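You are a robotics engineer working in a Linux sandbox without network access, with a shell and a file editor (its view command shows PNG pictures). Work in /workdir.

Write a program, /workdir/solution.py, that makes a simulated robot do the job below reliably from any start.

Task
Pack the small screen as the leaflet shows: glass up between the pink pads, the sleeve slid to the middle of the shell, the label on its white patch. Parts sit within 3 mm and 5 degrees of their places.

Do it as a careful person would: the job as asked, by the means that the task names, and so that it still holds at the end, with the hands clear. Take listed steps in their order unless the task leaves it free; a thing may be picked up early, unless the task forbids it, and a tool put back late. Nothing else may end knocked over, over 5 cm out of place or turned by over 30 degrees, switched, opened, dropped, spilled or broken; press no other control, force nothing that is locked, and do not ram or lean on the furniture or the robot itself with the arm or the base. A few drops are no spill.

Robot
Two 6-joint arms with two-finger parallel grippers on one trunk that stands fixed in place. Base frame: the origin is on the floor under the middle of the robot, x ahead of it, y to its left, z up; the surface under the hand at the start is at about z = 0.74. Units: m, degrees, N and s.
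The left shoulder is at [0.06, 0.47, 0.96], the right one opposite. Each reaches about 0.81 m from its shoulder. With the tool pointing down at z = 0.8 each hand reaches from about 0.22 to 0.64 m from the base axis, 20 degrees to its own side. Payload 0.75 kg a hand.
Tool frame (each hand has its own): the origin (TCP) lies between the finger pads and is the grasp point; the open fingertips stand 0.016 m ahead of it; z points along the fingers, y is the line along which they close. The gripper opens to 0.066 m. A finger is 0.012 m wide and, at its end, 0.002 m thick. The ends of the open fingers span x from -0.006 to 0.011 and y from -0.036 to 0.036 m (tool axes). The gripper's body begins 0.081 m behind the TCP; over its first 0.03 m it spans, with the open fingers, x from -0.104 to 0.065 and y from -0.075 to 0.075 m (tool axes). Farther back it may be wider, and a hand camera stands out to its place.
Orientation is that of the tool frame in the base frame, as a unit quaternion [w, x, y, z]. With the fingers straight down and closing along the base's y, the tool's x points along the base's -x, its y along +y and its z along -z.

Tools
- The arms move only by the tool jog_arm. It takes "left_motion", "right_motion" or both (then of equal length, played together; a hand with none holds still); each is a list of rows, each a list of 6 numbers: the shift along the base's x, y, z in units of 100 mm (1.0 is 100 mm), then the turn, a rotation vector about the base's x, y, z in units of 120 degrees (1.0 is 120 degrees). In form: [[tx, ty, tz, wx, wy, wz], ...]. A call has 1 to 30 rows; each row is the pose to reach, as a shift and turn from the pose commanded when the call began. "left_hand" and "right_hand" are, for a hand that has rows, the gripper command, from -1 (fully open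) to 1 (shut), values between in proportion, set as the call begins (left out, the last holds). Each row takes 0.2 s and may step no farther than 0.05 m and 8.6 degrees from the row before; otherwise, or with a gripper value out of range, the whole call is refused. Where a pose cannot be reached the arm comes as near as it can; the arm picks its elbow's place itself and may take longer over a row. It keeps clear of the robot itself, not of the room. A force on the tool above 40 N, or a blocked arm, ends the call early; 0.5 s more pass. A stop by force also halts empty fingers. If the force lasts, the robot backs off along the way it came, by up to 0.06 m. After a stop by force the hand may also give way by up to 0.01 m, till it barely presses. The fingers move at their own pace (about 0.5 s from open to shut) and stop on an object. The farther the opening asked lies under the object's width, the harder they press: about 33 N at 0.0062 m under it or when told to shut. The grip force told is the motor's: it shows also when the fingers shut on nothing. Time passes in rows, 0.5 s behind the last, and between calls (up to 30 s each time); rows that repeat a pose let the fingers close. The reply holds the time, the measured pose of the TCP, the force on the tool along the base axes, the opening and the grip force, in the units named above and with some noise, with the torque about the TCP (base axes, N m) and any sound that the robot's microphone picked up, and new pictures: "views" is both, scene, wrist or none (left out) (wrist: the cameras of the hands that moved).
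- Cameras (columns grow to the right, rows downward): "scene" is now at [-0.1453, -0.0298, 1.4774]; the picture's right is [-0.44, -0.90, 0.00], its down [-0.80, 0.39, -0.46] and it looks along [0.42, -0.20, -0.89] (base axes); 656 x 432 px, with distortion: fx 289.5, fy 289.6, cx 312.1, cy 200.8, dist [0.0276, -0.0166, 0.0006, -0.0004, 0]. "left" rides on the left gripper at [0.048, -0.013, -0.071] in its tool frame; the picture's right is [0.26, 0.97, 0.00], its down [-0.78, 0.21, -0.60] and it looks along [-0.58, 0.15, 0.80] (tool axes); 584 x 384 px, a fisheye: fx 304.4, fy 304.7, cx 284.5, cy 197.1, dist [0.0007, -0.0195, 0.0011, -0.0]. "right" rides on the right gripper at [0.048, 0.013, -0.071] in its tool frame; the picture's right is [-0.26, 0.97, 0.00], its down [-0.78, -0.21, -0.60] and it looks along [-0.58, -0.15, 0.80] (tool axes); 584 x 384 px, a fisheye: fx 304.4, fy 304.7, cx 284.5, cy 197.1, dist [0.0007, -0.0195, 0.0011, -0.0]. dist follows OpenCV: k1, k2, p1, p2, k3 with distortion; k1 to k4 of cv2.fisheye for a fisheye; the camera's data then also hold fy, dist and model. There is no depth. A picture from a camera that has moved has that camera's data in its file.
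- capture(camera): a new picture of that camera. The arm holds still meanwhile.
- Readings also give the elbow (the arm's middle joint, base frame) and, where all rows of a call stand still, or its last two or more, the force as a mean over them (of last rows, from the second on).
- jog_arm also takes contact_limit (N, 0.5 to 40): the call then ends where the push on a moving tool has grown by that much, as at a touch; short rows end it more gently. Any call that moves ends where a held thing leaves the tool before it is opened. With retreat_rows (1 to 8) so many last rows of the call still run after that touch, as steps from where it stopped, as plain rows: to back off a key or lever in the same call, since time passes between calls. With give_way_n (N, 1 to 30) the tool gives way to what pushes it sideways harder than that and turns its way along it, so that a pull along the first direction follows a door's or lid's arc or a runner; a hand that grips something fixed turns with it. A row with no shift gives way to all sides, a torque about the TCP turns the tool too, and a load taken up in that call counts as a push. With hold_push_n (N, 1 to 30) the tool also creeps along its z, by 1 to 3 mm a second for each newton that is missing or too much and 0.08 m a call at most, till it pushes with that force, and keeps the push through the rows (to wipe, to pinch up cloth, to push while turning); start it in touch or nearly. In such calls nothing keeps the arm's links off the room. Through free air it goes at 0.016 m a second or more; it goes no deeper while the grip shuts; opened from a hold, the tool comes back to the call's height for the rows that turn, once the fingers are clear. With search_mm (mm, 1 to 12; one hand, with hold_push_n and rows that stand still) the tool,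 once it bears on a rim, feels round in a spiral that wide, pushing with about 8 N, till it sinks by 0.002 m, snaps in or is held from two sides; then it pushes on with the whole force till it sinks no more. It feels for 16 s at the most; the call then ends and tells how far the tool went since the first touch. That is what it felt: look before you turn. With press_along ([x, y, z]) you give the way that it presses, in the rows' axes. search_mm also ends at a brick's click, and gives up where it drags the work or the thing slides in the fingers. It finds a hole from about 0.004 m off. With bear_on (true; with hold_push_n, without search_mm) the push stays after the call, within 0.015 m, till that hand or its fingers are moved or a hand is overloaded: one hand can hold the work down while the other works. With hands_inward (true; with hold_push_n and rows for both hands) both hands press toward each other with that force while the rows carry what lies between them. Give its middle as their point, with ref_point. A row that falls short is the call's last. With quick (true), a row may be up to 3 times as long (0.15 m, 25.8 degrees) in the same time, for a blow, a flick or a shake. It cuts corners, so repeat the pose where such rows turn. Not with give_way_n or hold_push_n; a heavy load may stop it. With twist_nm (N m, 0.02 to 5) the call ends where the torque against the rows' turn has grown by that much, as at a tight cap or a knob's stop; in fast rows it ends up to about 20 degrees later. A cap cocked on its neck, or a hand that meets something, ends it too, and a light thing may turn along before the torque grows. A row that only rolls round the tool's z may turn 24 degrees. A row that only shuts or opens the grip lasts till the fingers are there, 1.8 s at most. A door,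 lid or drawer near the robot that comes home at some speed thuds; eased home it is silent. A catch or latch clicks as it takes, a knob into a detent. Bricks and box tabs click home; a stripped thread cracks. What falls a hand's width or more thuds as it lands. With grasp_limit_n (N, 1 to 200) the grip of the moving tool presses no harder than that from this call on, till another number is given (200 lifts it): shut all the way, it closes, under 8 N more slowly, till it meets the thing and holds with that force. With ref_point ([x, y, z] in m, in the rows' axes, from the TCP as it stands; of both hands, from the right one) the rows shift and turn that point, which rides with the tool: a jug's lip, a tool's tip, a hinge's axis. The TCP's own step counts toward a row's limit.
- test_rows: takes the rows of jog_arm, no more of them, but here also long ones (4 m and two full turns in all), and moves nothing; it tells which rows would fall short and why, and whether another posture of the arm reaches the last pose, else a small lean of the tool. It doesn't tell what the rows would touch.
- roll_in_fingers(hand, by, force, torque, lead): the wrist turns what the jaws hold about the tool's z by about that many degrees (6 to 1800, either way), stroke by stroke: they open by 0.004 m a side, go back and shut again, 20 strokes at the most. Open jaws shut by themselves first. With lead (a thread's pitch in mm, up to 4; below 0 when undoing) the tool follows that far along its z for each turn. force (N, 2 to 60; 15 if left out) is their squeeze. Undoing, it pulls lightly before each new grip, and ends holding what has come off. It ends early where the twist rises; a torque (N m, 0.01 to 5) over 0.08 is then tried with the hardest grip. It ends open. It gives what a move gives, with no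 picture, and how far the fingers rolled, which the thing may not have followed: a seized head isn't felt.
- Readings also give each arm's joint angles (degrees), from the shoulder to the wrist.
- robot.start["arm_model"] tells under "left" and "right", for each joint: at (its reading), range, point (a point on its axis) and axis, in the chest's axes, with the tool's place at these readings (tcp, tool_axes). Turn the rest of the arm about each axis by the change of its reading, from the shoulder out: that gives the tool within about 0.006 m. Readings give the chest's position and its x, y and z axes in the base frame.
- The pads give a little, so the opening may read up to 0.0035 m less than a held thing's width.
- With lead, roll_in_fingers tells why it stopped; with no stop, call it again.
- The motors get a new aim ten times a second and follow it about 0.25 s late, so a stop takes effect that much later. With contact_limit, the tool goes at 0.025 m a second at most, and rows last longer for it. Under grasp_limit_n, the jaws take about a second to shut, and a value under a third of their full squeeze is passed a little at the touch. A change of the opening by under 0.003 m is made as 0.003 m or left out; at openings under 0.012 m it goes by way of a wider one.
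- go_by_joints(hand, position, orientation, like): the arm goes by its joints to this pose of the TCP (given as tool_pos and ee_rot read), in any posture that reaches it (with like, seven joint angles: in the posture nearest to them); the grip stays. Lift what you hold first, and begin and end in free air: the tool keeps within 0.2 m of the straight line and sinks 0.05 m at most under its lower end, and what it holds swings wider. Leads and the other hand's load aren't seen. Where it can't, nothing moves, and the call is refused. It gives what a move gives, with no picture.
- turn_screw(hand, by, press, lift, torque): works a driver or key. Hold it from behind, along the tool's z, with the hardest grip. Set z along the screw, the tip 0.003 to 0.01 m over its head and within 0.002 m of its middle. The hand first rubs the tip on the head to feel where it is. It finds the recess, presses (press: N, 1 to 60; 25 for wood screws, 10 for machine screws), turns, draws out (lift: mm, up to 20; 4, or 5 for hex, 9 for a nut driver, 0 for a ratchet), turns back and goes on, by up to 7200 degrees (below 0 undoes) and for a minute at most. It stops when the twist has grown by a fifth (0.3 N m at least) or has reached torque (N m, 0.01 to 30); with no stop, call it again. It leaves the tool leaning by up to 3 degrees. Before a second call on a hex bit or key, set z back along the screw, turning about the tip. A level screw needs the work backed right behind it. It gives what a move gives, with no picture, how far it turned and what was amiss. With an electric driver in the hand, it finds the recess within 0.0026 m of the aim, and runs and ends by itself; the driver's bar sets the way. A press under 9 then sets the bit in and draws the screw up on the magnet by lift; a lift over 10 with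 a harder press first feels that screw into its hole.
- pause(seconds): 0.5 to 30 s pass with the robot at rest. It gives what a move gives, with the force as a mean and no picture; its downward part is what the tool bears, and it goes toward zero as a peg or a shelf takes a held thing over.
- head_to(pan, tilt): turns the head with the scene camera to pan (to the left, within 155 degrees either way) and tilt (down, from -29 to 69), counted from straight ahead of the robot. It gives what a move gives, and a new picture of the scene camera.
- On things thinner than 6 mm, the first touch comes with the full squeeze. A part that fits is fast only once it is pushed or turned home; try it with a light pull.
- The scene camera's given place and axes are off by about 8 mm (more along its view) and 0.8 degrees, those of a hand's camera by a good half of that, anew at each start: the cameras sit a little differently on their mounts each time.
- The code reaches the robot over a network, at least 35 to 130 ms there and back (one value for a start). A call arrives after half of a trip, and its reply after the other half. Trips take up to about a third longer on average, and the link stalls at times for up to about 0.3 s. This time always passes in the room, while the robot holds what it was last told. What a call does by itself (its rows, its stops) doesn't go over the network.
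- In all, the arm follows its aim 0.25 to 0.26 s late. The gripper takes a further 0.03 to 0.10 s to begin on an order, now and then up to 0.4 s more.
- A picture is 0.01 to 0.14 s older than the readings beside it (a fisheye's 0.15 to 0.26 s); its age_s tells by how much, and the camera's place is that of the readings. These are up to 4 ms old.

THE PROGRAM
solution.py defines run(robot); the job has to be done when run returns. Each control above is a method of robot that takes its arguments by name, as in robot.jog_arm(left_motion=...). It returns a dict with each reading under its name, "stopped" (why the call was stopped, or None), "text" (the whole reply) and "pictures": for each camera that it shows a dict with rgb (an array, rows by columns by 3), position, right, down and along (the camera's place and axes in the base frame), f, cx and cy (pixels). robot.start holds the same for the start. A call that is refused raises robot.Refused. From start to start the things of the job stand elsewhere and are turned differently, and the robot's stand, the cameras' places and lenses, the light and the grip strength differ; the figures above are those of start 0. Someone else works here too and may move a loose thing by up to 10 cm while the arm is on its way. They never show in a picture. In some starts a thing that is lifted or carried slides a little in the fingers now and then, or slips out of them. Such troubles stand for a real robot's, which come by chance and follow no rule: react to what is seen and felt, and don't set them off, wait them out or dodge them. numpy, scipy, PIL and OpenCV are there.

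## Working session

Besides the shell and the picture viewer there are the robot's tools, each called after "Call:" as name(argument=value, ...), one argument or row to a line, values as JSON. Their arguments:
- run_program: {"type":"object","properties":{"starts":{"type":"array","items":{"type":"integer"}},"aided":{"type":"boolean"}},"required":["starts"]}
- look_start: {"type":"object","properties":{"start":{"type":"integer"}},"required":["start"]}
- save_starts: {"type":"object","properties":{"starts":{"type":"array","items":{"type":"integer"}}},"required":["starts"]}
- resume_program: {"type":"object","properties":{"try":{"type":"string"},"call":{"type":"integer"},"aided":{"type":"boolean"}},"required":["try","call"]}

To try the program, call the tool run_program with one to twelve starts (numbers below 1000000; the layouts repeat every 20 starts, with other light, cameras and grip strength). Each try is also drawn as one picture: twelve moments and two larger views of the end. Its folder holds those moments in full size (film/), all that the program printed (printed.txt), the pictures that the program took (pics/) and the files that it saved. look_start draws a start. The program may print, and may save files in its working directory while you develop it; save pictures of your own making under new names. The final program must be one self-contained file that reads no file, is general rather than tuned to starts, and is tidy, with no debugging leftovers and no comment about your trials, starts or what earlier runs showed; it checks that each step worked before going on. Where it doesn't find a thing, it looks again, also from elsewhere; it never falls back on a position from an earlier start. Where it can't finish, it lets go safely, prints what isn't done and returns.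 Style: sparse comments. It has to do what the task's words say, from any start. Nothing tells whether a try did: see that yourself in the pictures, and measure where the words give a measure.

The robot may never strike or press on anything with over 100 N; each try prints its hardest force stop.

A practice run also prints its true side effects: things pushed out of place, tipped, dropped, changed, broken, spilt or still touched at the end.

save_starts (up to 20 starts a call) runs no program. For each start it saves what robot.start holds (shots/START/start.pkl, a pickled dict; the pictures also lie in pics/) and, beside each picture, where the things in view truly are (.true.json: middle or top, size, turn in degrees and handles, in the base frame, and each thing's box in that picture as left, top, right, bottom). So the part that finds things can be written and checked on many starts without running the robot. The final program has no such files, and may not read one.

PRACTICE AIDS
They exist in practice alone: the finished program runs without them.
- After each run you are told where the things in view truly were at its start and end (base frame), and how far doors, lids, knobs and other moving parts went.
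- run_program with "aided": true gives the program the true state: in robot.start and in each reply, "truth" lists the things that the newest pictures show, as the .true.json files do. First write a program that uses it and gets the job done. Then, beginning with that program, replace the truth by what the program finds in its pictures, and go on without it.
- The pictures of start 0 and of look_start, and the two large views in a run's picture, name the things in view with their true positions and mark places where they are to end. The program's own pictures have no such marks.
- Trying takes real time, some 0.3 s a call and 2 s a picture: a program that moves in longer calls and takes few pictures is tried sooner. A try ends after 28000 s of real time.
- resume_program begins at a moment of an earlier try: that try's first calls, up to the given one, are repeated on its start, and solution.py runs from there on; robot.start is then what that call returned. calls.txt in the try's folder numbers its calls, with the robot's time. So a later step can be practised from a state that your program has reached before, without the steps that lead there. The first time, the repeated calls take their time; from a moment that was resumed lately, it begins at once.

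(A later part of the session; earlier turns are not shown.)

```bash
cd /workdir; wc -l src/*.py; cat src/p1_geometry.py
```

```text
  204 src/p1_geometry.py
  290 src/p2_vision.py
  228 src/p3_arm.py
  320 src/p4_world.py
  128 src/p5_task.py
  613 src/p6_job.py
 1783 total
"""Packs the small screen: pad, screen and pad into the shell, the sleeve over it, the label on top.

Parts are located by fitting their outlines to the hand cameras' pictures. The same fits calibrate
the arms' joint offsets, and the fingers in view calibrate the cameras' mounts.
"""
import collections
import contextlib
import functools
import itertools

import cv2
import numpy as np
from scipy.spatial import ConvexHull
from scipy.spatial.transform import Rotation

MM = 0.001
DEG = np.pi / 180
TABLE_Z = 0.74
inv = np.linalg.inv
norm = np.linalg.norm


class Trouble(Exception):
    """A step that cannot go on as planned."""


# ---------------------------------------------------------------- geometry

def shift(x=0.0, y=0.0, z=0.0):
    T = np.eye(4)
    T[:3, 3] = x, y, z
    return T


def turn(axis, degrees):
    c, s = np.cos(degrees * DEG), np.sin(degrees * DEG)
    i, j = {"x": (1, 2), "y": (2, 0), "z": (0, 1)}[axis]
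    T = np.eye(4)
    T[i, i], T[i, j], T[j, i], T[j, j] = c, -s, s, c
    return T


HALF_TURN = turn("z", 180)


def flat(x, y, yaw, z=TABLE_Z):
    return shift(x, y, z) @ turn("z", yaw)


def yaw_of(T):
    return np.arctan2(T[1, 0], T[0, 0]) / DEG


def tilt_of(T):
    return np.arccos(np.clip(T[2, 2], -1, 1)) / DEG


def wrap(angle, period=360):
    return (angle + period / 2) % period - period / 2


def from_twist(x):
    T = shift(*x[:3])
    T[:3, :3] = cv2.Rodrigues(np.array(x[3:], float))[0]
    return T


def to_twist(T):
    return np.r_[T[:3, 3], Rotation.from_matrix(T[:3, :3]).as_rotvec()]


def blend(A, B, f):
    return A @ from_twist(f * to_twist(inv(A) @ B))


def carry(T, points):
    return np.asarray(points) @ T[:3, :3].T + T[:3, 3]


def unit(v):
    return v / (norm(v, axis=-1, keepdims=True) + 1e-12)


def slopes(f, size, step=1e-6):
    """Value and Jacobian of f at zero."""
    value = f(np.zeros(size))
    return value, np.array([(f(step * d) - value) / step for d in np.eye(size)]).T


def box(x0, x1, y0, y1, z0, z1):
    return np.array(list(itertools.product((x0, x1), (y0, y1), (z0, z1))), float)


def rounded(half_x, half_y, radius, z0, z1):
    cut = radius * 0.6
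    return np.vstack([box(-half_x, half_x, cut - half_y, half_y - cut, z0, z1),
                      box(cut - half_x, half_x - cut, -half_y, half_y, z0, z1)])


class Body:
    """Convex pieces (corners in mm, each with a colour) and points along their edges."""

    def __init__(self, pieces, gap=3):
        self.planes, points, tangents = [], [], []
        self.colours = np.array([colour for _, colour in pieces] + [GROUND])
        self.corners = np.vstack([corners for corners, _ in pieces]) * MM
        for corners, _ in pieces:
            hull = ConvexHull(corners)
            planes = np.unique(hull.equations.round(6), axis=0)
            self.planes.append(planes * [1, 1, 1, MM])
            touch = np.abs(corners @ planes[:, :3].T + planes[:, 3]) < 0.01
            for i, j in itertools.combinations(hull.vertices, 2):
                edge = corners[j] - corners[i]
                if (touch[i] & touch[j]).sum() > 1 and norm(edge) > 4.5:
                    n = int(np.ceil(norm(edge) / gap))
                    points += [corners[i] + edge * (k + 0.5) / n for k in range(n)]
                    tangents += [unit(edge)] * n
        self.points, self.tangents = np.array(points) * MM, np.array(tangents)

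    def cast(self, T, rays):
        """Depth and colour where the rays of a camera meet the body, which it sees at T."""
        eye, rays = inv(T)[:3, 3], rays @ T[:3, :3]
        depths = []
        for planes in self.planes:
            rate = rays @ planes[:, :3].T + 1e-12
            t = -(planes[:, :3] @ eye + planes[:, 3]) / rate
            enter, leave = np.where(rate < 0, t, 0).max(1), np.where(rate > 0, t, FAR).min(1)
            depths.append(np.where(enter < leave, enter, FAR + 1))
        depths = np.array(depths + [np.full(len(rays), FAR)])
        return depths.min(0), self.colours[depths.argmin(0)]

    def distance(self, T, points):
        """A lower bound of the distance of the points from the body at T."""
        local = carry(inv(T), points)
        return np.min([(local @ p[:, :3].T + p[:, 3]).max(-1) for p in self.planes], axis=0)


# ---------------------------------------------------------------- the things, each with its origin under its middle

FAR = 9.0
GROUND, GREY, PINK, DARK, BLACK, NAVY, LINER, WHITE, FILLING = range(9)
FLOOR, PAD_H, SCREEN_H, SHELL_H, SLEEVE_H, RIB_H, BLOCK_H = np.array([2, 4, 3.6, 14, 17.2, 14, 45.2]) * MM
SHELL_HALF, SLEEVE_HALF, LABEL_HALF, LABEL_FREE = np.array([56.8, 48, 25, 36]) * MM


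def shell_body(level):
    """The shell, filled up to a level."""
    pieces = [(box(-16.9, 16.9, -24.3, 24.3, 0, 1.7), GREY)]
    if level > FLOOR:
        pieces.append((box(-49.9, 49.9, -25.3, 25.3, 1.6, level / MM), FILLING))
    nose = np.vstack([box(49.8, 52.6, -28.13, 28.13, 0, 14), box(56.85, 56.85, -25.7, 25.7, 4, 11.7)[:4]])
    for end in (1, -1):
        pieces += [(nose * [end, 1, 1], GREY), (box(16.9, 49.8, -25.2, 25.2, 0, 1.7) * [end, 1, 1], GREY)]
        pieces += [(box(16.9, 49.8, 25.2, 28.13, 0, 14) * [end, side, 1], GREY) for side in (1, -1)]
    return Body(pieces)


def pad_body(width):
    return Body([(box(-49, 49, -width / MM / 2, width / MM / 2, 2.2, 3), PINK)], gap=2)


def sleeve_body(width):
    scale = [1, width / MM / 59.7, 1]
    return Body([(box(-48, 48, -29.85, 29.85, 0, 17) * scale, DARK),
                 (box(-28.9, 28.9, -18.1, 18.1, 16, 17.02) * scale, WHITE)])


SHELL, SLEEVE = shell_body(FLOOR), sleeve_body(0.0597)
# The pads' and the screen's edges are rounded, so their outlines lie a little below their tops.
PAD = pad_body(0.049)
SCREEN = Body([(rounded(49, 24.4, 5, 2.3, 2.6), BLACK), (box(-37.25, 37.25, -24.42, 24.42, 2.28, 2.62), NAVY)], gap=2)
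SQUEEZED = {PAD: pad_body, SLEEVE: sleeve_body}
REST = Body([(box(-65.2, 65.2, -145, 145, 0, 3.5), DARK)]
            + [(box(x - 3.5, x + 3.5, -139.5, 139.5, 3.5, 14), DARK) for x in (-27, 27)], gap=5)
BLOCK_PIECES = [(np.vstack([rounded(34.7, 34.7, 2.8, 1.6, 43), box(-32, 32, -32, 32, 0, 45)]), DARK),
                (box(-33, 32.8, -30, 30, 44, 45.1), LINER)]
BLOCK = Body(BLOCK_PIECES + [(box(-52, -2, -13, 13, 45.05, 45.3), WHITE)])
# The label's origin is where it is pinched.
LABEL = Body([(box(-14, 36, -13, 13, -0.1, 0.1), GREY)], gap=1.5)
LEAFLET = Body([(np.vstack([box(0, 200, -215, 215, 0, 1), box(135, 160, -215, 215, 268, 269)]), WHITE)], gap=50)
TRUNK = Body([(box(-300, 165, -630, 630, 755, 835), DARK)]
             + [(box(-30, 135, y - 75, y + 75, 835, 915), DARK) for y in (-470, 470)], gap=500)

TIP = shift(3.5 * MM, 0, 15.7 * MM)
OPEN = 0.066


@functools.lru_cache(None)
def hand_body(opening):
    """The gripper about its fingertips, for an opening in mm."""
    tip = np.vstack([box(-2, 9, 0, 2, 16, 16)[::2], box(-24, 24, 0, 22, -42, -42)[::2]])
    pieces = [piece + [0, opening / 2, 0] for piece in (tip, box(-25, 30, 0, 26, -78, -36))]
    pieces += [piece * [1, -1, 1] for piece in pieces]
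    pieces += [box(-23, 23, -76, 76, -102, -76), box(-36, 28, -32, 32, -225, -100),
               box(-110, -36, -25, 25, -132, -93), box(22, 65, -27, 27, -90, -62)]
    return Body([(piece - TIP[:3, 3] / MM, DARK) for piece in pieces], gap=14)


@functools.lru_cache(None)
def finger_shade(opening):
    """What the fingers may hide from their own camera."""
    tip = np.vstack([box(-3, 10, -0.7, 3, 17, 17)[::2], box(-27, 28, 0, 30, -50, -50)[::2], [[20, 23, -30]]])
    pieces = [piece + [0, opening / 2, 0] for piece in (tip, box(-20, 30, 0, 42, -80, -32))]
    return Body([(piece * [1, side, 1], DARK) for piece in pieces for side in (1, -1)], gap=100)
```

```bash
cd /workdir; cat src/p3_arm.py
```

```text
# ---------------------------------------------------------------- arms

LINKS = [shift(), shift(0.0595, 0, 0.3), shift(z=0.2), shift(z=0.1), shift(z=0.1047), shift(z=0.095)]
LOWEST, HIGHEST = np.array([[-150, -100, 30, -130, 12, -170], [150, 67, 170, 130, 122, 170]])
SIGNS = {"left": np.array([-1, 1, 1, -1, 1, -1]), "right": np.ones(6)}
DOWN = turn("y", 180)
# An arm's errors: joint offsets, height, the tool's seat, and a rest that changes with posture.
ERRORS = np.r_[2, 0.8, 0.8, 2.5, 2, 2, 1.5 * MM, [MM] * 3, [0.3 * DEG] * 3, [0.6 * MM] * 3, [0.15 * DEG] * 3]
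POSTURAL = slice(13, 19)


def chain(base, q):
    frames = [base]
    for axis, angle, link in zip("zyyzyz", q, LINKS):
        frames.append(frames[-1] @ turn(axis, angle) @ link)
    return frames


def solve(base, T):
    """The joint angles for a tool pose, elbow up; None beyond reach."""
    upper, kink, fore = np.hypot(0.0595, 0.3), np.arctan2(0.0595, 0.3), 0.3
    x, y, z = carry(inv(base) @ T, [0, 0, -0.1997])
    cosine = (x * x + y * y + z * z - upper ** 2 - fore ** 2) / (2 * upper * fore)
    if abs(cosine) > 1:
        return None
    bend = np.arccos(cosine)
    lean = np.arctan2(np.hypot(x, y), z) - np.arctan2(fore * np.sin(bend), upper + fore * cosine)
    q = np.array([np.arctan2(y, x), lean - kink, bend + kink]) / DEG
    R = (turn("z", q[0]) @ turn("y", q[1] + q[2])).T[:3, :3] @ T[:3, :3]
    return np.r_[q, np.array([np.arctan2(R[1, 2], R[0, 2]), np.arccos(R[2, 2]), np.arctan2(R[2, 1], -R[2, 0])]) / DEG]


def sag_and_friction(q):
    """By how many degrees a joint's command has to lead it: always, and in the sense of its motion."""
    frames = chain(np.eye(4), q)
    levers = np.array([np.cross((frames[5] - F)[:3, 3], F[:3, axis])[2] for F, axis in zip(frames, (2, 1, 1, 2, 1, 2))])
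    return (0, 0.28, 0.28, 0, 0, 0) - 3.05 * levers, (0.28, 0.19, 0.17, 0.11, 0.2, 0.22) + np.abs(levers)


def gap_between(A, B):
    """Distance and angle (degrees) between two poses."""
    twist = to_twist(inv(A) @ B)
    return norm(twist[:3]), norm(twist[3:]) / DEG


def is_near(A, B, distance, angle):
    return bool(np.less(gap_between(A, B), (distance, angle)).all())


class Arm:
    """One arm. Its poses are those of the point between the fingertips, where it truly is."""

    def __init__(self, robot, side):
        self.robot, self.side = robot, side
        self.base = shift(*np.add(robot.start["chest position"], robot.start["arm_model"][side]["point"][1]))
        self.errors = np.zeros(len(ERRORS))
        self.read(robot.start)
        self.mount = self.given_mount = inv(self.reading) @ View(robot.start["pictures"][side]).pose
        self.held, self.grip, self.last_look = None, np.eye(4), self.pose
        self.trunk_gap = 11 * MM
        self.anchor()

    def anchor(self):
        """Rows count from the commanded pose, which only an absolute move makes known."""
        self.command = chain(self.base, self.q + sag_and_friction(self.q)[0])[-1]
        orientation = np.roll(Rotation.from_matrix(self.command[:3, :3]).as_quat(), 1)
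        try:
            self.read(self.robot.go_by_joints(hand=self.side, position=self.command[:3, 3].tolist(),
                                              orientation=orientation.tolist()))
        except self.robot.Refused:
            self.command = self.reading

    def read(self, reply):
        side, self.reply = self.side, reply
        q = np.delete(reply[side + "_joint angles"], 2) * SIGNS[side]
        self.reading = chain(self.base, q)[-1]
        self.reading[:3, 3] = reply[side + "_tool_pos"]
        self.q = solve(self.base, self.reading)
        self.width, self.squeeze = reply[side + "_width"], reply[side + "_grip_force"]

    def seat(self, errors):
        return from_twist(errors[7:13]) @ from_twist(errors[POSTURAL]) @ TIP

    def pose_at(self, q, errors=None):
        errors = self.errors if errors is None else errors
        return chain(shift(z=errors[6]) @ self.base, q + errors[:6])[-1] @ self.seat(errors)

    @property
    def pose(self):
        return self.pose_at(self.q)

    @property
    def camera(self):
        return inv(TIP) @ self.mount

    def angles_for(self, T):
        q = solve(shift(z=self.errors[6]) @ self.base, T @ inv(self.seat(self.errors)))
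        return None if q is None else q - self.errors[:6]

    def ease(self, T):
        """The degrees that the joints have to spare at a pose."""
        q = self.angles_for(T)
        return -np.inf if q is None else np.minimum(q - LOWEST, HIGHEST - q).min()

    def picture(self):
        self.read(self.robot.pause(seconds=0.5))
        view = View(self.robot.capture(camera=self.side)["pictures"][self.side])
        view.pose = self.pose @ self.camera
        return view

    def play(self, commands, **options):
        """Sends joint commands as rows of tool poses."""
        poses = [chain(self.base, q)[-1] for q in commands]
        rows = [[*(T - self.command)[:3, 3] * 10, *to_twist(T @ inv(self.command))[3:] / DEG / 120] for T in poses]
        reply = self.robot.jog_arm(**{self.side + "_motion": np.round(rows, 6).tolist()}, **options)
        self.read(reply)
        self.command = poses[-1]
        if reply["stopped"] or "out of reach" in reply["text"]:
            self.trunk_gap += 4 * MM * ("body" in reply["text"])
            self.anchor()
            raise Trouble(f"the {self.side} arm was stopped: {reply['stopped'] or 'out of reach'}")

    def follow(self, path, **options):
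        """Runs through joint angles. A joint that need not move keeps its command."""
        commands, before = [solve(self.base, self.command)], self.q
        for q in path:
            sag, friction = sag_and_friction(q)
            moved = np.abs(q - before) > 0.06
            command = np.where(moved, q + sag + 0.9 * friction * np.sign(q - before), commands[-1])
            distance, angle = gap_between(chain(self.base, commands[-1])[-1], chain(self.base, command)[-1])
            commands += list(np.linspace(commands[-1], command, 2 + int(max(distance / 0.045, angle / 7.5)))[1:])
            before = np.where(moved, q, before)
        for i in range(1, len(commands), 20):
            self.play(commands[i:i + 20], **options)

    def trace(self, poses):
        path = [self.angles_for(T) for T in poses]
        if any(q is None for q in path):
            raise Trouble(f"the {self.side} arm cannot reach")
        self.follow(path + path[-1:])

    def line(self, start, goal, pace):
        """Joint angles along a straight line of the fingertips, or None."""
        a, b = self.angles_for(start), self.angles_for(goal)
        if a is None or b is None:
            return None
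        swing = max(np.abs(b - a).max(), gap_between(start, goal)[1])
        count = int(np.ceil(1.5 * max(gap_between(start, goal)[0] / pace, swing / min(6.5, pace * 400), 0.1)))
        path = []
        for s in np.linspace(0, 1, count + 1)[1:]:
            s = s * s * (3 - 2 * s)
            T = self.pose_at(a + s * (b - a))
            T[:3, 3] = (start + s * (goal - start))[:3, 3]
            path.append(self.angles_for(T))
        return None if any(q is None for q in path) else path

    def go(self, goal, pace=0.02):
        path = self.line(self.pose, goal, pace)
        if path is None:
            raise Trouble(f"the {self.side} arm cannot reach")
        self.follow(path + path[-1:] * 2)

    def relaxed(self):
        """The command that leaves no joint straining against its friction. The wrist has a little play."""
        free, play = self.q + sag_and_friction(self.q)[0], np.repeat((0, 0.25), 3)
        return np.clip(solve(self.base, self.command), free - play, free + play)

    def levers(self, point=(0, 0, 0)):
        """How a point of the hand moves for each degree of the three big joints."""
        return slopes(lambda d: carry(self.pose_at(self.q + np.r_[d, 0, 0, 0]), point), 3)[1]

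    def nudge(self, miss):
        """Moves joints by a little. The wrist goes in jerks, so it rests unless it is asked to move."""
        command, (sag, friction) = solve(self.base, self.command), sag_and_friction(self.q)
        slack = np.maximum(0.75 * friction - np.sign(miss) * (command - self.q - sag), 0)
        command = command + 0.75 * miss + np.sign(miss) * slack
        command[3:] = np.where(miss == 0, self.relaxed(), command)[3:]
        self.play([command] * 2)

    def shove(self, way):
        """Adds a small shift to the command, which the hand follows once friction gives."""
        self.play([solve(self.base, self.command) + np.r_[np.linalg.solve(self.levers(), way), 0, 0, 0]] * 2)

    def settle(self, goal, within, point=(0, 0, 0), axes=np.eye(3), angles=(0.9, 0.9, 0.25)):
        """Creeps in free air until a point of the hand is in place, within limits (mm) along the axes."""
        limits = np.multiply(within, MM)
        for attempt in range(25):
            wrist = np.r_[(self.angles_for(goal) - self.q)[3:5], to_twist(inv(self.pose) @ goal)[5] / DEG]
            wrist[np.abs(wrist) < np.multiply(angles, 1 if attempt < 8 else 3)] = 0
            off = inv(axes) @ (carry(goal, point) - carry(self.pose, point))
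            if wrist.any():
                self.nudge(np.r_[0, 0, 0, wrist])
            elif (np.abs(off) > limits).any():
                miss = np.linalg.solve(self.levers(point), axes @ np.where(np.abs(off) > limits / 2, off, 0))
                self.nudge(np.r_[np.where(np.abs(miss) > 0.025, miss, 0), 0, 0, 0])
            else:
                return

    def sink(self, depth):
        """Commands the fingertips lower by the shoulder alone, which keeps them on a smooth arc."""
        shoulder, (sag, friction), count = np.arange(6) == 1, sag_and_friction(self.q), int(depth / (1.5 * MM)) + 1
        start = np.where(shoulder, np.maximum(solve(self.base, self.command), self.q + sag + 0.7 * friction),
                         self.relaxed())
        step = shoulder * -depth / self.levers()[2, 1]
        self.play([start + step * min(1, (i + 1) / count) for i in range(min(count + 1, 30))])

    def sink_to(self, height):
        for _ in range(4):
            depth = self.pose[2, 3] - height
            if depth < 0.6 * MM:
                return
            self.sink(max(0.7 * depth, depth - 1.5 * MM))

    def press(self, height, beyond):
        """Comes down on a surface. The soft joints make about a newton of each millimetre beyond it."""
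        self.sink_to(height + 3.5 * MM)
        self.sink(max(self.pose[2, 3] - height, 0) + beyond)

    def open_to(self, width, force=200):
        """Moving fingers shake the joints loose, so these are relieved meanwhile."""
        if min(width, self.width) > OPEN - MM:
            return
        self.play([self.relaxed()] * (3 if force > 20 else 1), grasp_limit_n=force,
                  **{self.side + "_hand": 1 - 2 * width / OPEN})
        if force <= 20:
            self.read(self.robot.pause(seconds=2))
```

```bash
cd /workdir; cat src/p4_world.py
```

```text
# ---------------------------------------------------------------- what is known of the room

TABLE_AREA = (0.17, 0.72, -0.62, 0.6)
VIEWS = ((0.11, 0), (0.18, 50), (0.18, -50))
KINDS = {"rest": REST, "pad": PAD, "screen": SCREEN, "shell": SHELL, "sleeve": SLEEVE, "block": BLOCK, "label": LABEL}


class Thing:
    def __init__(self, name, kind, slot):
        self.name, self.look, self.slot = name, kind, slot
        self.kind = self.body = KINDS[kind]
        self.thin = kind in ("pad", "screen")
        self.pose = self.home = None

    def spread(self, place, yaw):
        return spread_of(place, place, *((8, 6) if self.thin else (0.1, 0.05)), yaw)


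class World:
    """A Kalman filter over both arms' errors and the things' poses, and moves that keep clear of them."""

    def __init__(self, robot):
        self.robot = robot
        self.left, self.right = self.arms = [Arm(robot, side) for side in ("left", "right")]
        size = len(ERRORS)
        for i, arm in enumerate(self.arms):
            arm.slot = np.arange(size) + i * size
        names = ("rest", "block", "first pad", "second pad", "screen", "shell", "sleeve", "label")
        self.things = {name: Thing(name, name.split()[-1], np.arange(6) + 2 * size + 6 * i)
                       for i, name in enumerate(names)}
        self.cov = np.diag(np.r_[ERRORS, ERRORS, np.ones(6 * len(names))] ** 2)
        self.fixed, self.last_view = [(TRUNK, np.eye(4))], None

    def put(self, thing, pose, spread):
        thing.pose = pose
        self.cov[thing.slot] = self.cov[:, thing.slot] = 0
        self.cov[np.ix_(thing.slot, thing.slot)] = spread

    def let_go(self, arm, by=2):
        """What a hand held stays where the hand believed it to be."""
        thing, arm.held = arm.held, None
        pose = arm.pose @ arm.grip
        _, H = slopes(lambda x: to_twist(inv(pose) @ arm.pose_at(arm.q, arm.errors + x) @ arm.grip), len(ERRORS))
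        if not thing.thin:
            pose, H[2:5] = flat(*pose[:2, 3], yaw_of(pose)), 0
        cross = H @ self.cov[arm.slot]
        self.cov[thing.slot], self.cov[:, thing.slot] = cross, cross.T
        self.cov[np.ix_(thing.slot, thing.slot)] = cross[:, arm.slot] @ H.T + thing.spread(by, by)
        thing.pose, thing.body = pose, thing.kind if thing.kind in SQUEEZED else thing.body

    def loosen(self, thing, by):
        """Allows for a thing having slid by so many millimetres and degrees."""
        self.cov[np.ix_(thing.slot, thing.slot)] += spread_of(by, by, 0, 0, by)

    def lying(self, *but):
        return [t for t in self.things.values()
                if t.pose is not None and t not in but and all(t is not arm.held for arm in self.arms)]

    def other(self, arm):
        return self.left if arm is self.right else self.right

    def scenery(self, *but):
        return self.fixed + [(t.body, t.pose) for t in self.lying(*but)]

    def bodies(self, arm, *but):
        """Everything with a known shape, apart from an arm and what it holds."""
        found = self.scenery(*but)
        for other in self.arms:
            if other is not arm:
                found.append((hand_body(round(other.width / MM)), other.pose))
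                if other.held and other.held not in but:
                    found.append((other.held.body, other.pose @ other.grip))
        return found

    # ------------------------------------------------------------ seeing

    def picture(self, arm):
        distance, angle = gap_between(arm.last_look, arm.pose)
        kept, slot = np.exp(-distance / 0.15 - angle / 60), arm.slot[POSTURAL]
        arm.errors[POSTURAL] *= kept
        self.cov[slot] *= kept
        self.cov[:, slot] *= kept
        self.cov[slot, slot] += (1 - kept ** 2) * ERRORS[POSTURAL] ** 2
        arm.last_look = arm.pose
        self.last_view = arm.picture()
        self.other(arm).read(arm.reply)
        return self.last_view

    def aim(self, view, arm, thing, *but):
        """Prepares a view for looking at one thing: its camera's pose and what stands in the way."""
        view.pose = arm.pose @ arm.camera
        bodies = self.bodies(arm, thing, *but) + [(finger_shade(round(arm.width / MM)), arm.pose @ inv(TIP))]
        if arm.held and arm.held is not thing:
            bodies.append((arm.held.body, arm.pose @ arm.grip))
        view.blockers = [(body, inv(view.pose) @ T) for body, T in bodies]

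    def relative(self, arm, thing, x):
        camera = arm.pose_at(arm.q, arm.errors + x[:-6]) @ arm.camera
        return inv(camera) @ thing.pose @ from_twist(x[-6:])

    def expect(self, arm, thing):
        """A thing's pose in the camera, and how uncertain that is."""
        slots = np.r_[arm.slot, thing.slot]
        guess = self.relative(arm, thing, np.zeros(len(slots)))
        _, H = slopes(lambda x: to_twist(inv(guess) @ self.relative(arm, thing, x)), len(slots))
        return guess, H @ self.cov[np.ix_(slots, slots)] @ H.T

    def absorb(self, arm, thing, fit, limit=np.inf):
        """Takes a fit into the filter, unless it disagrees with it beyond the limit."""
        slots, measured = np.r_[arm.slot, thing.slot], fit.T @ from_twist(fit.rest)
        ray = inv(measured)[:3, 3]
        noise = 4 * inv(fit.information + inv(spread_of(300, 300, 300, 100, 100))) + spread_of(0.1, 0.1, 0.1, 0.15, 0.1)
        noise[:3, :3] += 0.003 ** 2 * np.outer(ray, ray)
        x = np.zeros(len(self.cov))
        for _ in range(3):
            miss, H = slopes(lambda d: to_twist(inv(measured) @ self.relative(arm, thing, x[slots] + d)), len(slots))
            S = H @ self.cov[np.ix_(slots, slots)] @ H.T + noise
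            gain, news = self.cov[:, slots] @ H.T @ inv(S), H @ x[slots] - miss
            x = gain @ news
        self.surprise = news @ inv(S) @ news
        if self.surprise > limit:
            return False
        self.cov -= gain @ S @ gain.T
        self.cov = (self.cov + self.cov.T) / 2
        for each in self.arms:
            each.errors = each.errors + x[each.slot]
        for each in self.things.values():
            if each.pose is not None:
                each.pose = each.pose @ from_twist(x[each.slot])
        return True

    def track(self, view, arm, thing, wanted):
        """Measures a thing where it is expected."""
        guess, spread = self.expect(arm, thing)
        if np.sqrt(spread[0, 0] + spread[1, 1]) > 10 * MM:
            return False
        spread = 4 * spread + spread_of(1, 1, 0.5, 0.5, 1)
        if spread[0, 0] + spread[1, 1] > (3 * MM) ** 2:
            guess = slide_search(view, thing.body, guess, 10 * MM, 6)
        fit = Fit(view, thing.body, guess, spread)
        return fit.good and (wanted or fit.quality > 0.85 and fit.count > 30) and self.absorb(arm, thing, fit, 40)

    def track_load(self, view, arm):
        """Measures how a thing sits between the fingers, where it may have slid and swung."""
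        self.aim(view, arm, arm.held)
        body, guess = arm.held.body, inv(view.pose) @ arm.pose @ arm.grip
        spread = np.diag(np.r_[np.array([3, 0.6, 3]) * MM, np.array([1, 4, 1]) * DEG] ** 2)
        if not arm.held.thin:
            spread = spread_of(1.5, 0.6, 0.3, 0.4, 1)
        fits = []
        for drop, swing in itertools.product((0, 4), (0, 8, -8, 16, -16)) if arm.held.thin else [(0, 0)]:
            start = guess @ shift(z=-drop * MM) @ turn("y", swing)
            fits.append(Fit(view, body, slide_search(view, body, start, 10 * MM, 0) if swing else start, spread,
                            (12, 8, 5, 3, 2, 2)))
            if fits[-1].good and fits[-1].quality > 0.92:
                break
        fit = max(fits, key=lambda f: f.good * f.quality)
        if fit.good:
            arm.grip = inv(arm.pose) @ view.pose @ fit.T
        return fit.good

    def places(self, view, thing, area, least):
        """Where in an area the picture looks like the thing, and no twin of it is known to be."""
        yaws = range(-90, 91, 6) if thing.look == "block" else range(0, 180, 6)
        twins = [t.pose[:2, 3] for t in self.lying(thing) if t.look == thing.look]
        return [flat(x, y, yaw, TABLE_Z + thing.thin * 0.01)
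                for score, x, y, yaw in candidates(view, thing.look, area, 3, yaws)
                if score > least and all(norm(twin - (x, y)) > 0.045 for twin in twins)]

    def search(self, view, arm, thing):
        """Looks for a thing anywhere in the picture."""
        x, y = carry(view.pose, [0, 0, 0.15])[:2]
        for pose in self.places(view, thing, (x - 0.22, x + 0.22, y - 0.22, y + 0.22), 0.45):
            if thing.pose is not None and thing.look != "block" and pose[:2, 0] @ thing.pose[:2, 0] < 0:
                pose = pose @ HALF_TURN
            guess = slide_search(view, thing.body, inv(view.pose) @ pose, 10 * MM, 6)
            fit = Fit(view, thing.body, guess, spread_of(8, 8, 8, 5, 6), (9, 7, 5, 3, 2, 2))
            if fit.good and fit.count > 30:
                if thing.pose is not None and self.absorb(arm, thing, fit, 25):
                    return True
                self.put(thing, pose, thing.spread(50, 20))
                return self.absorb(arm, thing, fit)
        return False

    def look(self, arm, *wanted):
        """Takes a picture and measures what it shows. Tells whether the wanted things were among it."""
        view, missing = self.picture(arm), []
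        if arm.held in wanted and not self.track_load(view, arm):
            missing.append(arm.held)
        for thing in self.lying(*wanted) + [t for t in wanted if t is not arm.held]:
            self.aim(view, arm, thing)
            if thing.pose is not None:
                middle = carry(inv(view.pose), thing.pose[:3, 3])
                near = norm(middle) < 0.3 and view.within(view.pixels(middle), -60)
                if (near or thing in wanted) and self.track(view, arm, thing, thing in wanted):
                    continue
            if thing in wanted and not self.search(view, arm, thing):
                missing.append(thing)
        return not missing

    def refine(self, arm, thing):
        """Measures a hand's load against the little that shows of a thing under it."""
        view = self.picture(arm)
        self.track_load(view, arm)
        self.aim(view, arm, thing)
        guess, spread = self.expect(arm, thing)
        fit = Fit(view, thing.body, guess, 4 * spread + spread_of(1, 1, 0.3, 0.2, 0.3), (5, 3, 2, 2))
        return fit.quality > 0.7 and self.absorb(arm, thing, fit, 25)

    def calibrate(self, arm):
        """Finds the camera's seat from the fingers in its pictures."""
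        for yaw in (0, 40, -40):
            arm.go(self.parking(arm) @ turn("z", yaw), 0.04)
            shots = []
            for width in (0.045, 0.02, OPEN):
                arm.open_to(width)
                shots.insert(0, (arm.picture(), arm.width))
            mount, quality = fit_mount(shots, arm.given_mount)
            if quality > 0.7:
                arm.mount = mount
                return
        raise Trouble(f"the {arm.side} camera does not show its fingers")

    # ------------------------------------------------------------ moving

    @staticmethod
    def parking(arm):
        return shift(0.27, 0, 0.01) @ arm.base @ DOWN

    def room(self, arm, T, width=None, but=(), bodies=None):
        """The clearance that a hand, with its load, has to spare at a pose."""
        hand = hand_body(round((arm.width if width is None else width) / MM))
        local = np.vstack([hand.points, hand.corners])
        need = np.minimum(0.1 * norm(local * [1, 0, 1], axis=1) - 0.5 * MM, 0.01)
        if arm.held and arm.held not in but:
            load = carry(arm.grip, arm.held.body.points[::3])
            local, need = np.vstack([local, load]), np.r_[need, np.full(len(load), 4 * MM)]
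        points = carry(T, local)
        spare = min((points[:, 2] - TABLE_Z - need).min() + 1.5 * MM, 0.66 - np.abs(points[:, 1]).max())
        for body, there in self.bodies(arm, *but) if bodies is None else bodies:
            if body.distance(there, T[:3, 3]) < 0.28:
                spare = min(spare, (body.distance(there, points) - need).min(),
                            hand.distance(T, carry(there, body.corners)).min())
        # The robot keeps clear of its trunk by its own reckoning.
        q = arm.angles_for(T)
        reckoned = T if q is None else chain(arm.base, q)[-1] @ TIP
        return min(spare, TRUNK.distance(inv(reckoned), local).min() - arm.trunk_gap)

    def travel(self, arm, goal, pace=0.04):
        """Goes up as far as needed, across, and down."""
        start = arm.pose
        for height in TABLE_Z + np.array([0.0, 0.02, 0.032, 0.05, 0.075, 0.11, 0.16, 0.22]):
            ends = [shift(z=max(height - T[2, 3], 0)) @ T for T in (start, goal)]
            path = arm.line(*ends, 0.025)
            if path and all(self.room(arm, T) > 3 * MM and arm.ease(T) > -4 for T in [ends[0], *map(arm.pose_at, path)]):
                for T in ends + [goal]:
                    if not is_near(arm.pose, T, 3 * MM, 0.75):
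                        arm.go(T, pace)
                return
        raise Trouble(f"the {arm.side} arm has no free way")

    def park(self, arm):
        self.travel(arm, self.parking(arm))

    def viewpoint(self, arm, point, height, yaw):
        """A pose in reach, near the given yaw, from which a point is seen between the fingers."""
        outward = np.arctan2(*(point - arm.base[:3, 3])[1::-1]) / DEG
        for lean, swing in itertools.product((0, 15, 30, 45), (0, 30, -30, 60, -60, 90, -90)):
            T = (shift(*point) @ turn("z", outward) @ turn("y", -lean) @ turn("z", yaw + swing - outward)
                 @ shift(-0.35 * height, 0, height) @ DOWN)
            if arm.ease(T) > 4 and self.room(arm, T) > 0.015:
                return T
        return None

    def view_from(self, arm, point, height, yaw, *wanted):
        self.park(self.other(arm))
        T = self.viewpoint(arm, point, height, yaw)
        if T is None:
            return False
        self.travel(arm, T)
        return self.look(arm, *wanted)

    def nearest_arm(self, T):
        return min(self.arms, key=lambda arm: norm((T - arm.base)[:2, 3]))

    def survey(self, *wanted):
        """Rough places of things, from the head's camera."""
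        for arm in self.arms:
            if not arm.held:
                self.park(arm)
        view = View(self.robot.head_to(pan=0, tilt=52)["pictures"]["scene"])
        view.blockers = [(body, inv(view.pose) @ T) for body, T in self.bodies(None, *self.things.values())]
        if len(self.fixed) == 1:
            score, x, y, yaw = candidates(view, "leaflet", (0.4, 0.76, -0.4, 0.4), 1, range(-72, 73, 4), 5 * MM)[0]
            if score > 0.6:
                self.fixed.append((LEAFLET, flat(x, y, yaw)))
                view.blockers.append((LEAFLET, inv(view.pose) @ flat(x, y, yaw)))
        for thing in wanted:
            thing.pose = None
        for thing in wanted:
            for pose in self.places(view, thing, TABLE_AREA, 0.64)[:1]:
                self.put(thing, pose, thing.spread(20, 6))

    def find(self, thing, by=None):
        """Measures a thing from above: where it was, around there, then wherever it may be."""
        last = thing.pose
        for attempt in range(2):
            if thing.pose is not None:
                nearest, point = self.nearest_arm(thing.pose), thing.pose[:3, 3].copy()
                for arm, (height, yaw) in itertools.product(dict.fromkeys((by or nearest, nearest)), VIEWS):
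                    if self.view_from(arm, point, height, yaw, thing):
                        return
            self.survey(thing)
        for x, y in itertools.product((0.26, 0.45), np.arange(-0.5, 0.55, 0.2)):
            if self.view_from(self.nearest_arm(shift(x, y)), np.array([x, y, TABLE_Z]), 0.2, 0, thing):
                return
        self.put(thing, last, thing.spread(20, 10))
        raise Trouble(f"the {thing.name} is nowhere to be seen")
```

```bash
cd /workdir; cat src/p5_task.py
```

```text
# ---------------------------------------------------------------- handling

# For gripping a thing by its long sides: its width in the grip, the opening to ask for, the most force,
# the fingertips' heights and their places along it (mm).
Grip = collections.namedtuple("Grip", "width opening force heights places")
GRIPS = {PAD: Grip(0.046, 0.046, 5, (-2.5, -1, 0.4, 1.8), (3, 20, -14)),
         SCREEN: Grip(0.049, 0, 10, (-2.5, -1, 0.4, 1.8), (3, 20, -14)),
         SHELL: Grip(0.056, 0, 10, (4,), (26, -26)), SLEEVE: Grip(0.059, 0, 6, (4,), (10, -20))}


def side_grasp(along, height, lean, flip=0):
    """A pose of the fingertips on a thing; along counts toward the camera, as does a positive lean."""
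    return turn("z", flip) @ shift(-along * MM, 0, height + 4 * MM * abs(np.sin(lean * DEG))) @ turn("y", -lean) @ DOWN


def side_grasps(thing):
    grip = GRIPS[thing.kind]
    return [side_grasp(along, height * MM, lean, flip) for along in grip.places
            for lean in (0, 10, -10, 20, -20, 30, -30) for height in grip.heights for flip in (0, 180)]


def holds(arm, thing):
    return arm.width > GRIPS[thing.kind].width - 5 * MM and arm.squeeze > 0.4


class Handler(World):
    """Picking things up and setting them down."""

    def suits(self, arm, T, width, but, margin):
        """Whether a hand has reach and room at a pose, and reach above it."""
        return (min(arm.ease(T), arm.ease(shift(z=0.03) @ T)) > margin
                and self.room(arm, T, width, but, self.scenery(*but)) > 0)

    def plan_move(self, thing, goal, but=(), arms=None, margin=1):
        """An arm, a grasp and a goal (the one given or its half turn) that suit both ends of a move."""
        for arm, grasp in itertools.product(arms or sorted(self.arms, key=lambda a: a is not self.nearest_arm(thing.pose)),
                                            side_grasps(thing)):
            if self.suits(arm, thing.pose @ grasp, OPEN, (thing,), margin):
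                for there in (goal, goal @ HALF_TURN):
                    if self.suits(arm, there @ grasp, OPEN, (thing, *but), margin):
                        return arm, grasp, there
        return None

    def confirm(self, arm, thing, *also):
        """Measures a thing again, which has to be about where it was."""
        before = thing.pose
        if not self.look(arm, thing, *also) or not is_near(before, thing.pose, 0.015, 12):
            raise Trouble(f"the {thing.name} is not where it was")

    @staticmethod
    def poise(arm, goal, within, height):
        """Comes to rest so high above a pose, on the shoulder's arc through it."""
        way = arm.levers()[:, 1]
        above = shift(*way * height / way[2]) @ goal
        arm.go(above, 0.006)
        arm.settle(above, (within, within, 2), axes=np.c_[np.eye(3)[:, :2], unit(way)])

    def descend(self, arm, goal, within, height=3 * MM):
        self.poise(arm, goal, within, height)
        arm.sink_to(goal[2, 3])

    def clasp(self, arm, thing, grasp):
        arm.open_to(OPEN)
        for height in (0.05, 0.025):
            self.travel(arm, shift(z=height) @ thing.pose @ grasp)
            self.confirm(arm, thing)
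        self.descend(arm, thing.pose @ grasp, 1.5)
        grip = GRIPS[thing.kind]
        arm.open_to(grip.opening, grip.force)
        if abs(arm.width - grip.width) > 5 * MM:
            raise Trouble(f"the {thing.name} is not between the fingers")

    def take(self, arm, thing, grasp):
        self.park(self.other(arm))
        self.clasp(arm, thing, grasp)
        seat = inv(thing.pose) @ arm.pose
        seat[1, 3] = 0
        arm.held, arm.grip, thing.home = thing, inv(seat), thing.pose
        if thing.kind in SQUEEZED:
            thing.body = SQUEEZED[thing.kind](arm.width)
        arm.go(shift(z=0.012) @ arm.pose, 0.008)
        self.check_load(arm)

    def check_load(self, arm):
        """Measures the load, and gives it up if it is no longer between the fingers."""
        thing, before = arm.held, arm.grip
        seen = self.track_load(self.picture(arm), arm)
        if not (gap_between(before, arm.grip)[0] < 6 * MM and (seen or holds(arm, thing))):
            raise Trouble(f"the {thing.name} has slipped")

    def release(self, arm, width):
        self.let_go(arm)
        arm.open_to(width)
        arm.go(shift(z=0.03) @ arm.pose, 0.008)

    def set_down(self, arm, goal):
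        thing = arm.held
        self.travel(arm, shift(z=0.012) @ goal @ inv(arm.grip), 0.025)
        self.look(arm, thing)
        self.descend(arm, shift(z=0.3 * MM) @ goal @ inv(arm.grip), 1, 5 * MM)
        self.release(arm, OPEN)

    def move(self, thing, goal):
        """Carries a thing to a place on the table."""
        plan = self.plan_move(thing, goal)
        if plan is None:
            raise Trouble(f"no hand can move the {thing.name}")
        arm, grasp, goal = plan
        self.take(arm, thing, grasp)
        self.set_down(arm, goal)
        self.confirm(arm, thing)

    def clear_hands(self):
        """Puts back what the hands still hold, and lifts them clear."""
        for arm in self.arms:
            if arm.held and arm.held.kind in GRIPS and holds(arm, arm.held):
                self.set_down(arm, arm.held.home)
            elif arm.held and arm.held.kind in GRIPS:
                self.let_go(arm, 50)
            if not arm.held and arm.width > 0.04:
                arm.open_to(OPEN)
            if not arm.held and arm.pose[2, 3] < TABLE_Z + 0.03:
                arm.go(shift(z=0.03) @ arm.pose, 0.008)
        for arm in self.arms:
            if not arm.held:
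                arm.open_to(OPEN)
```

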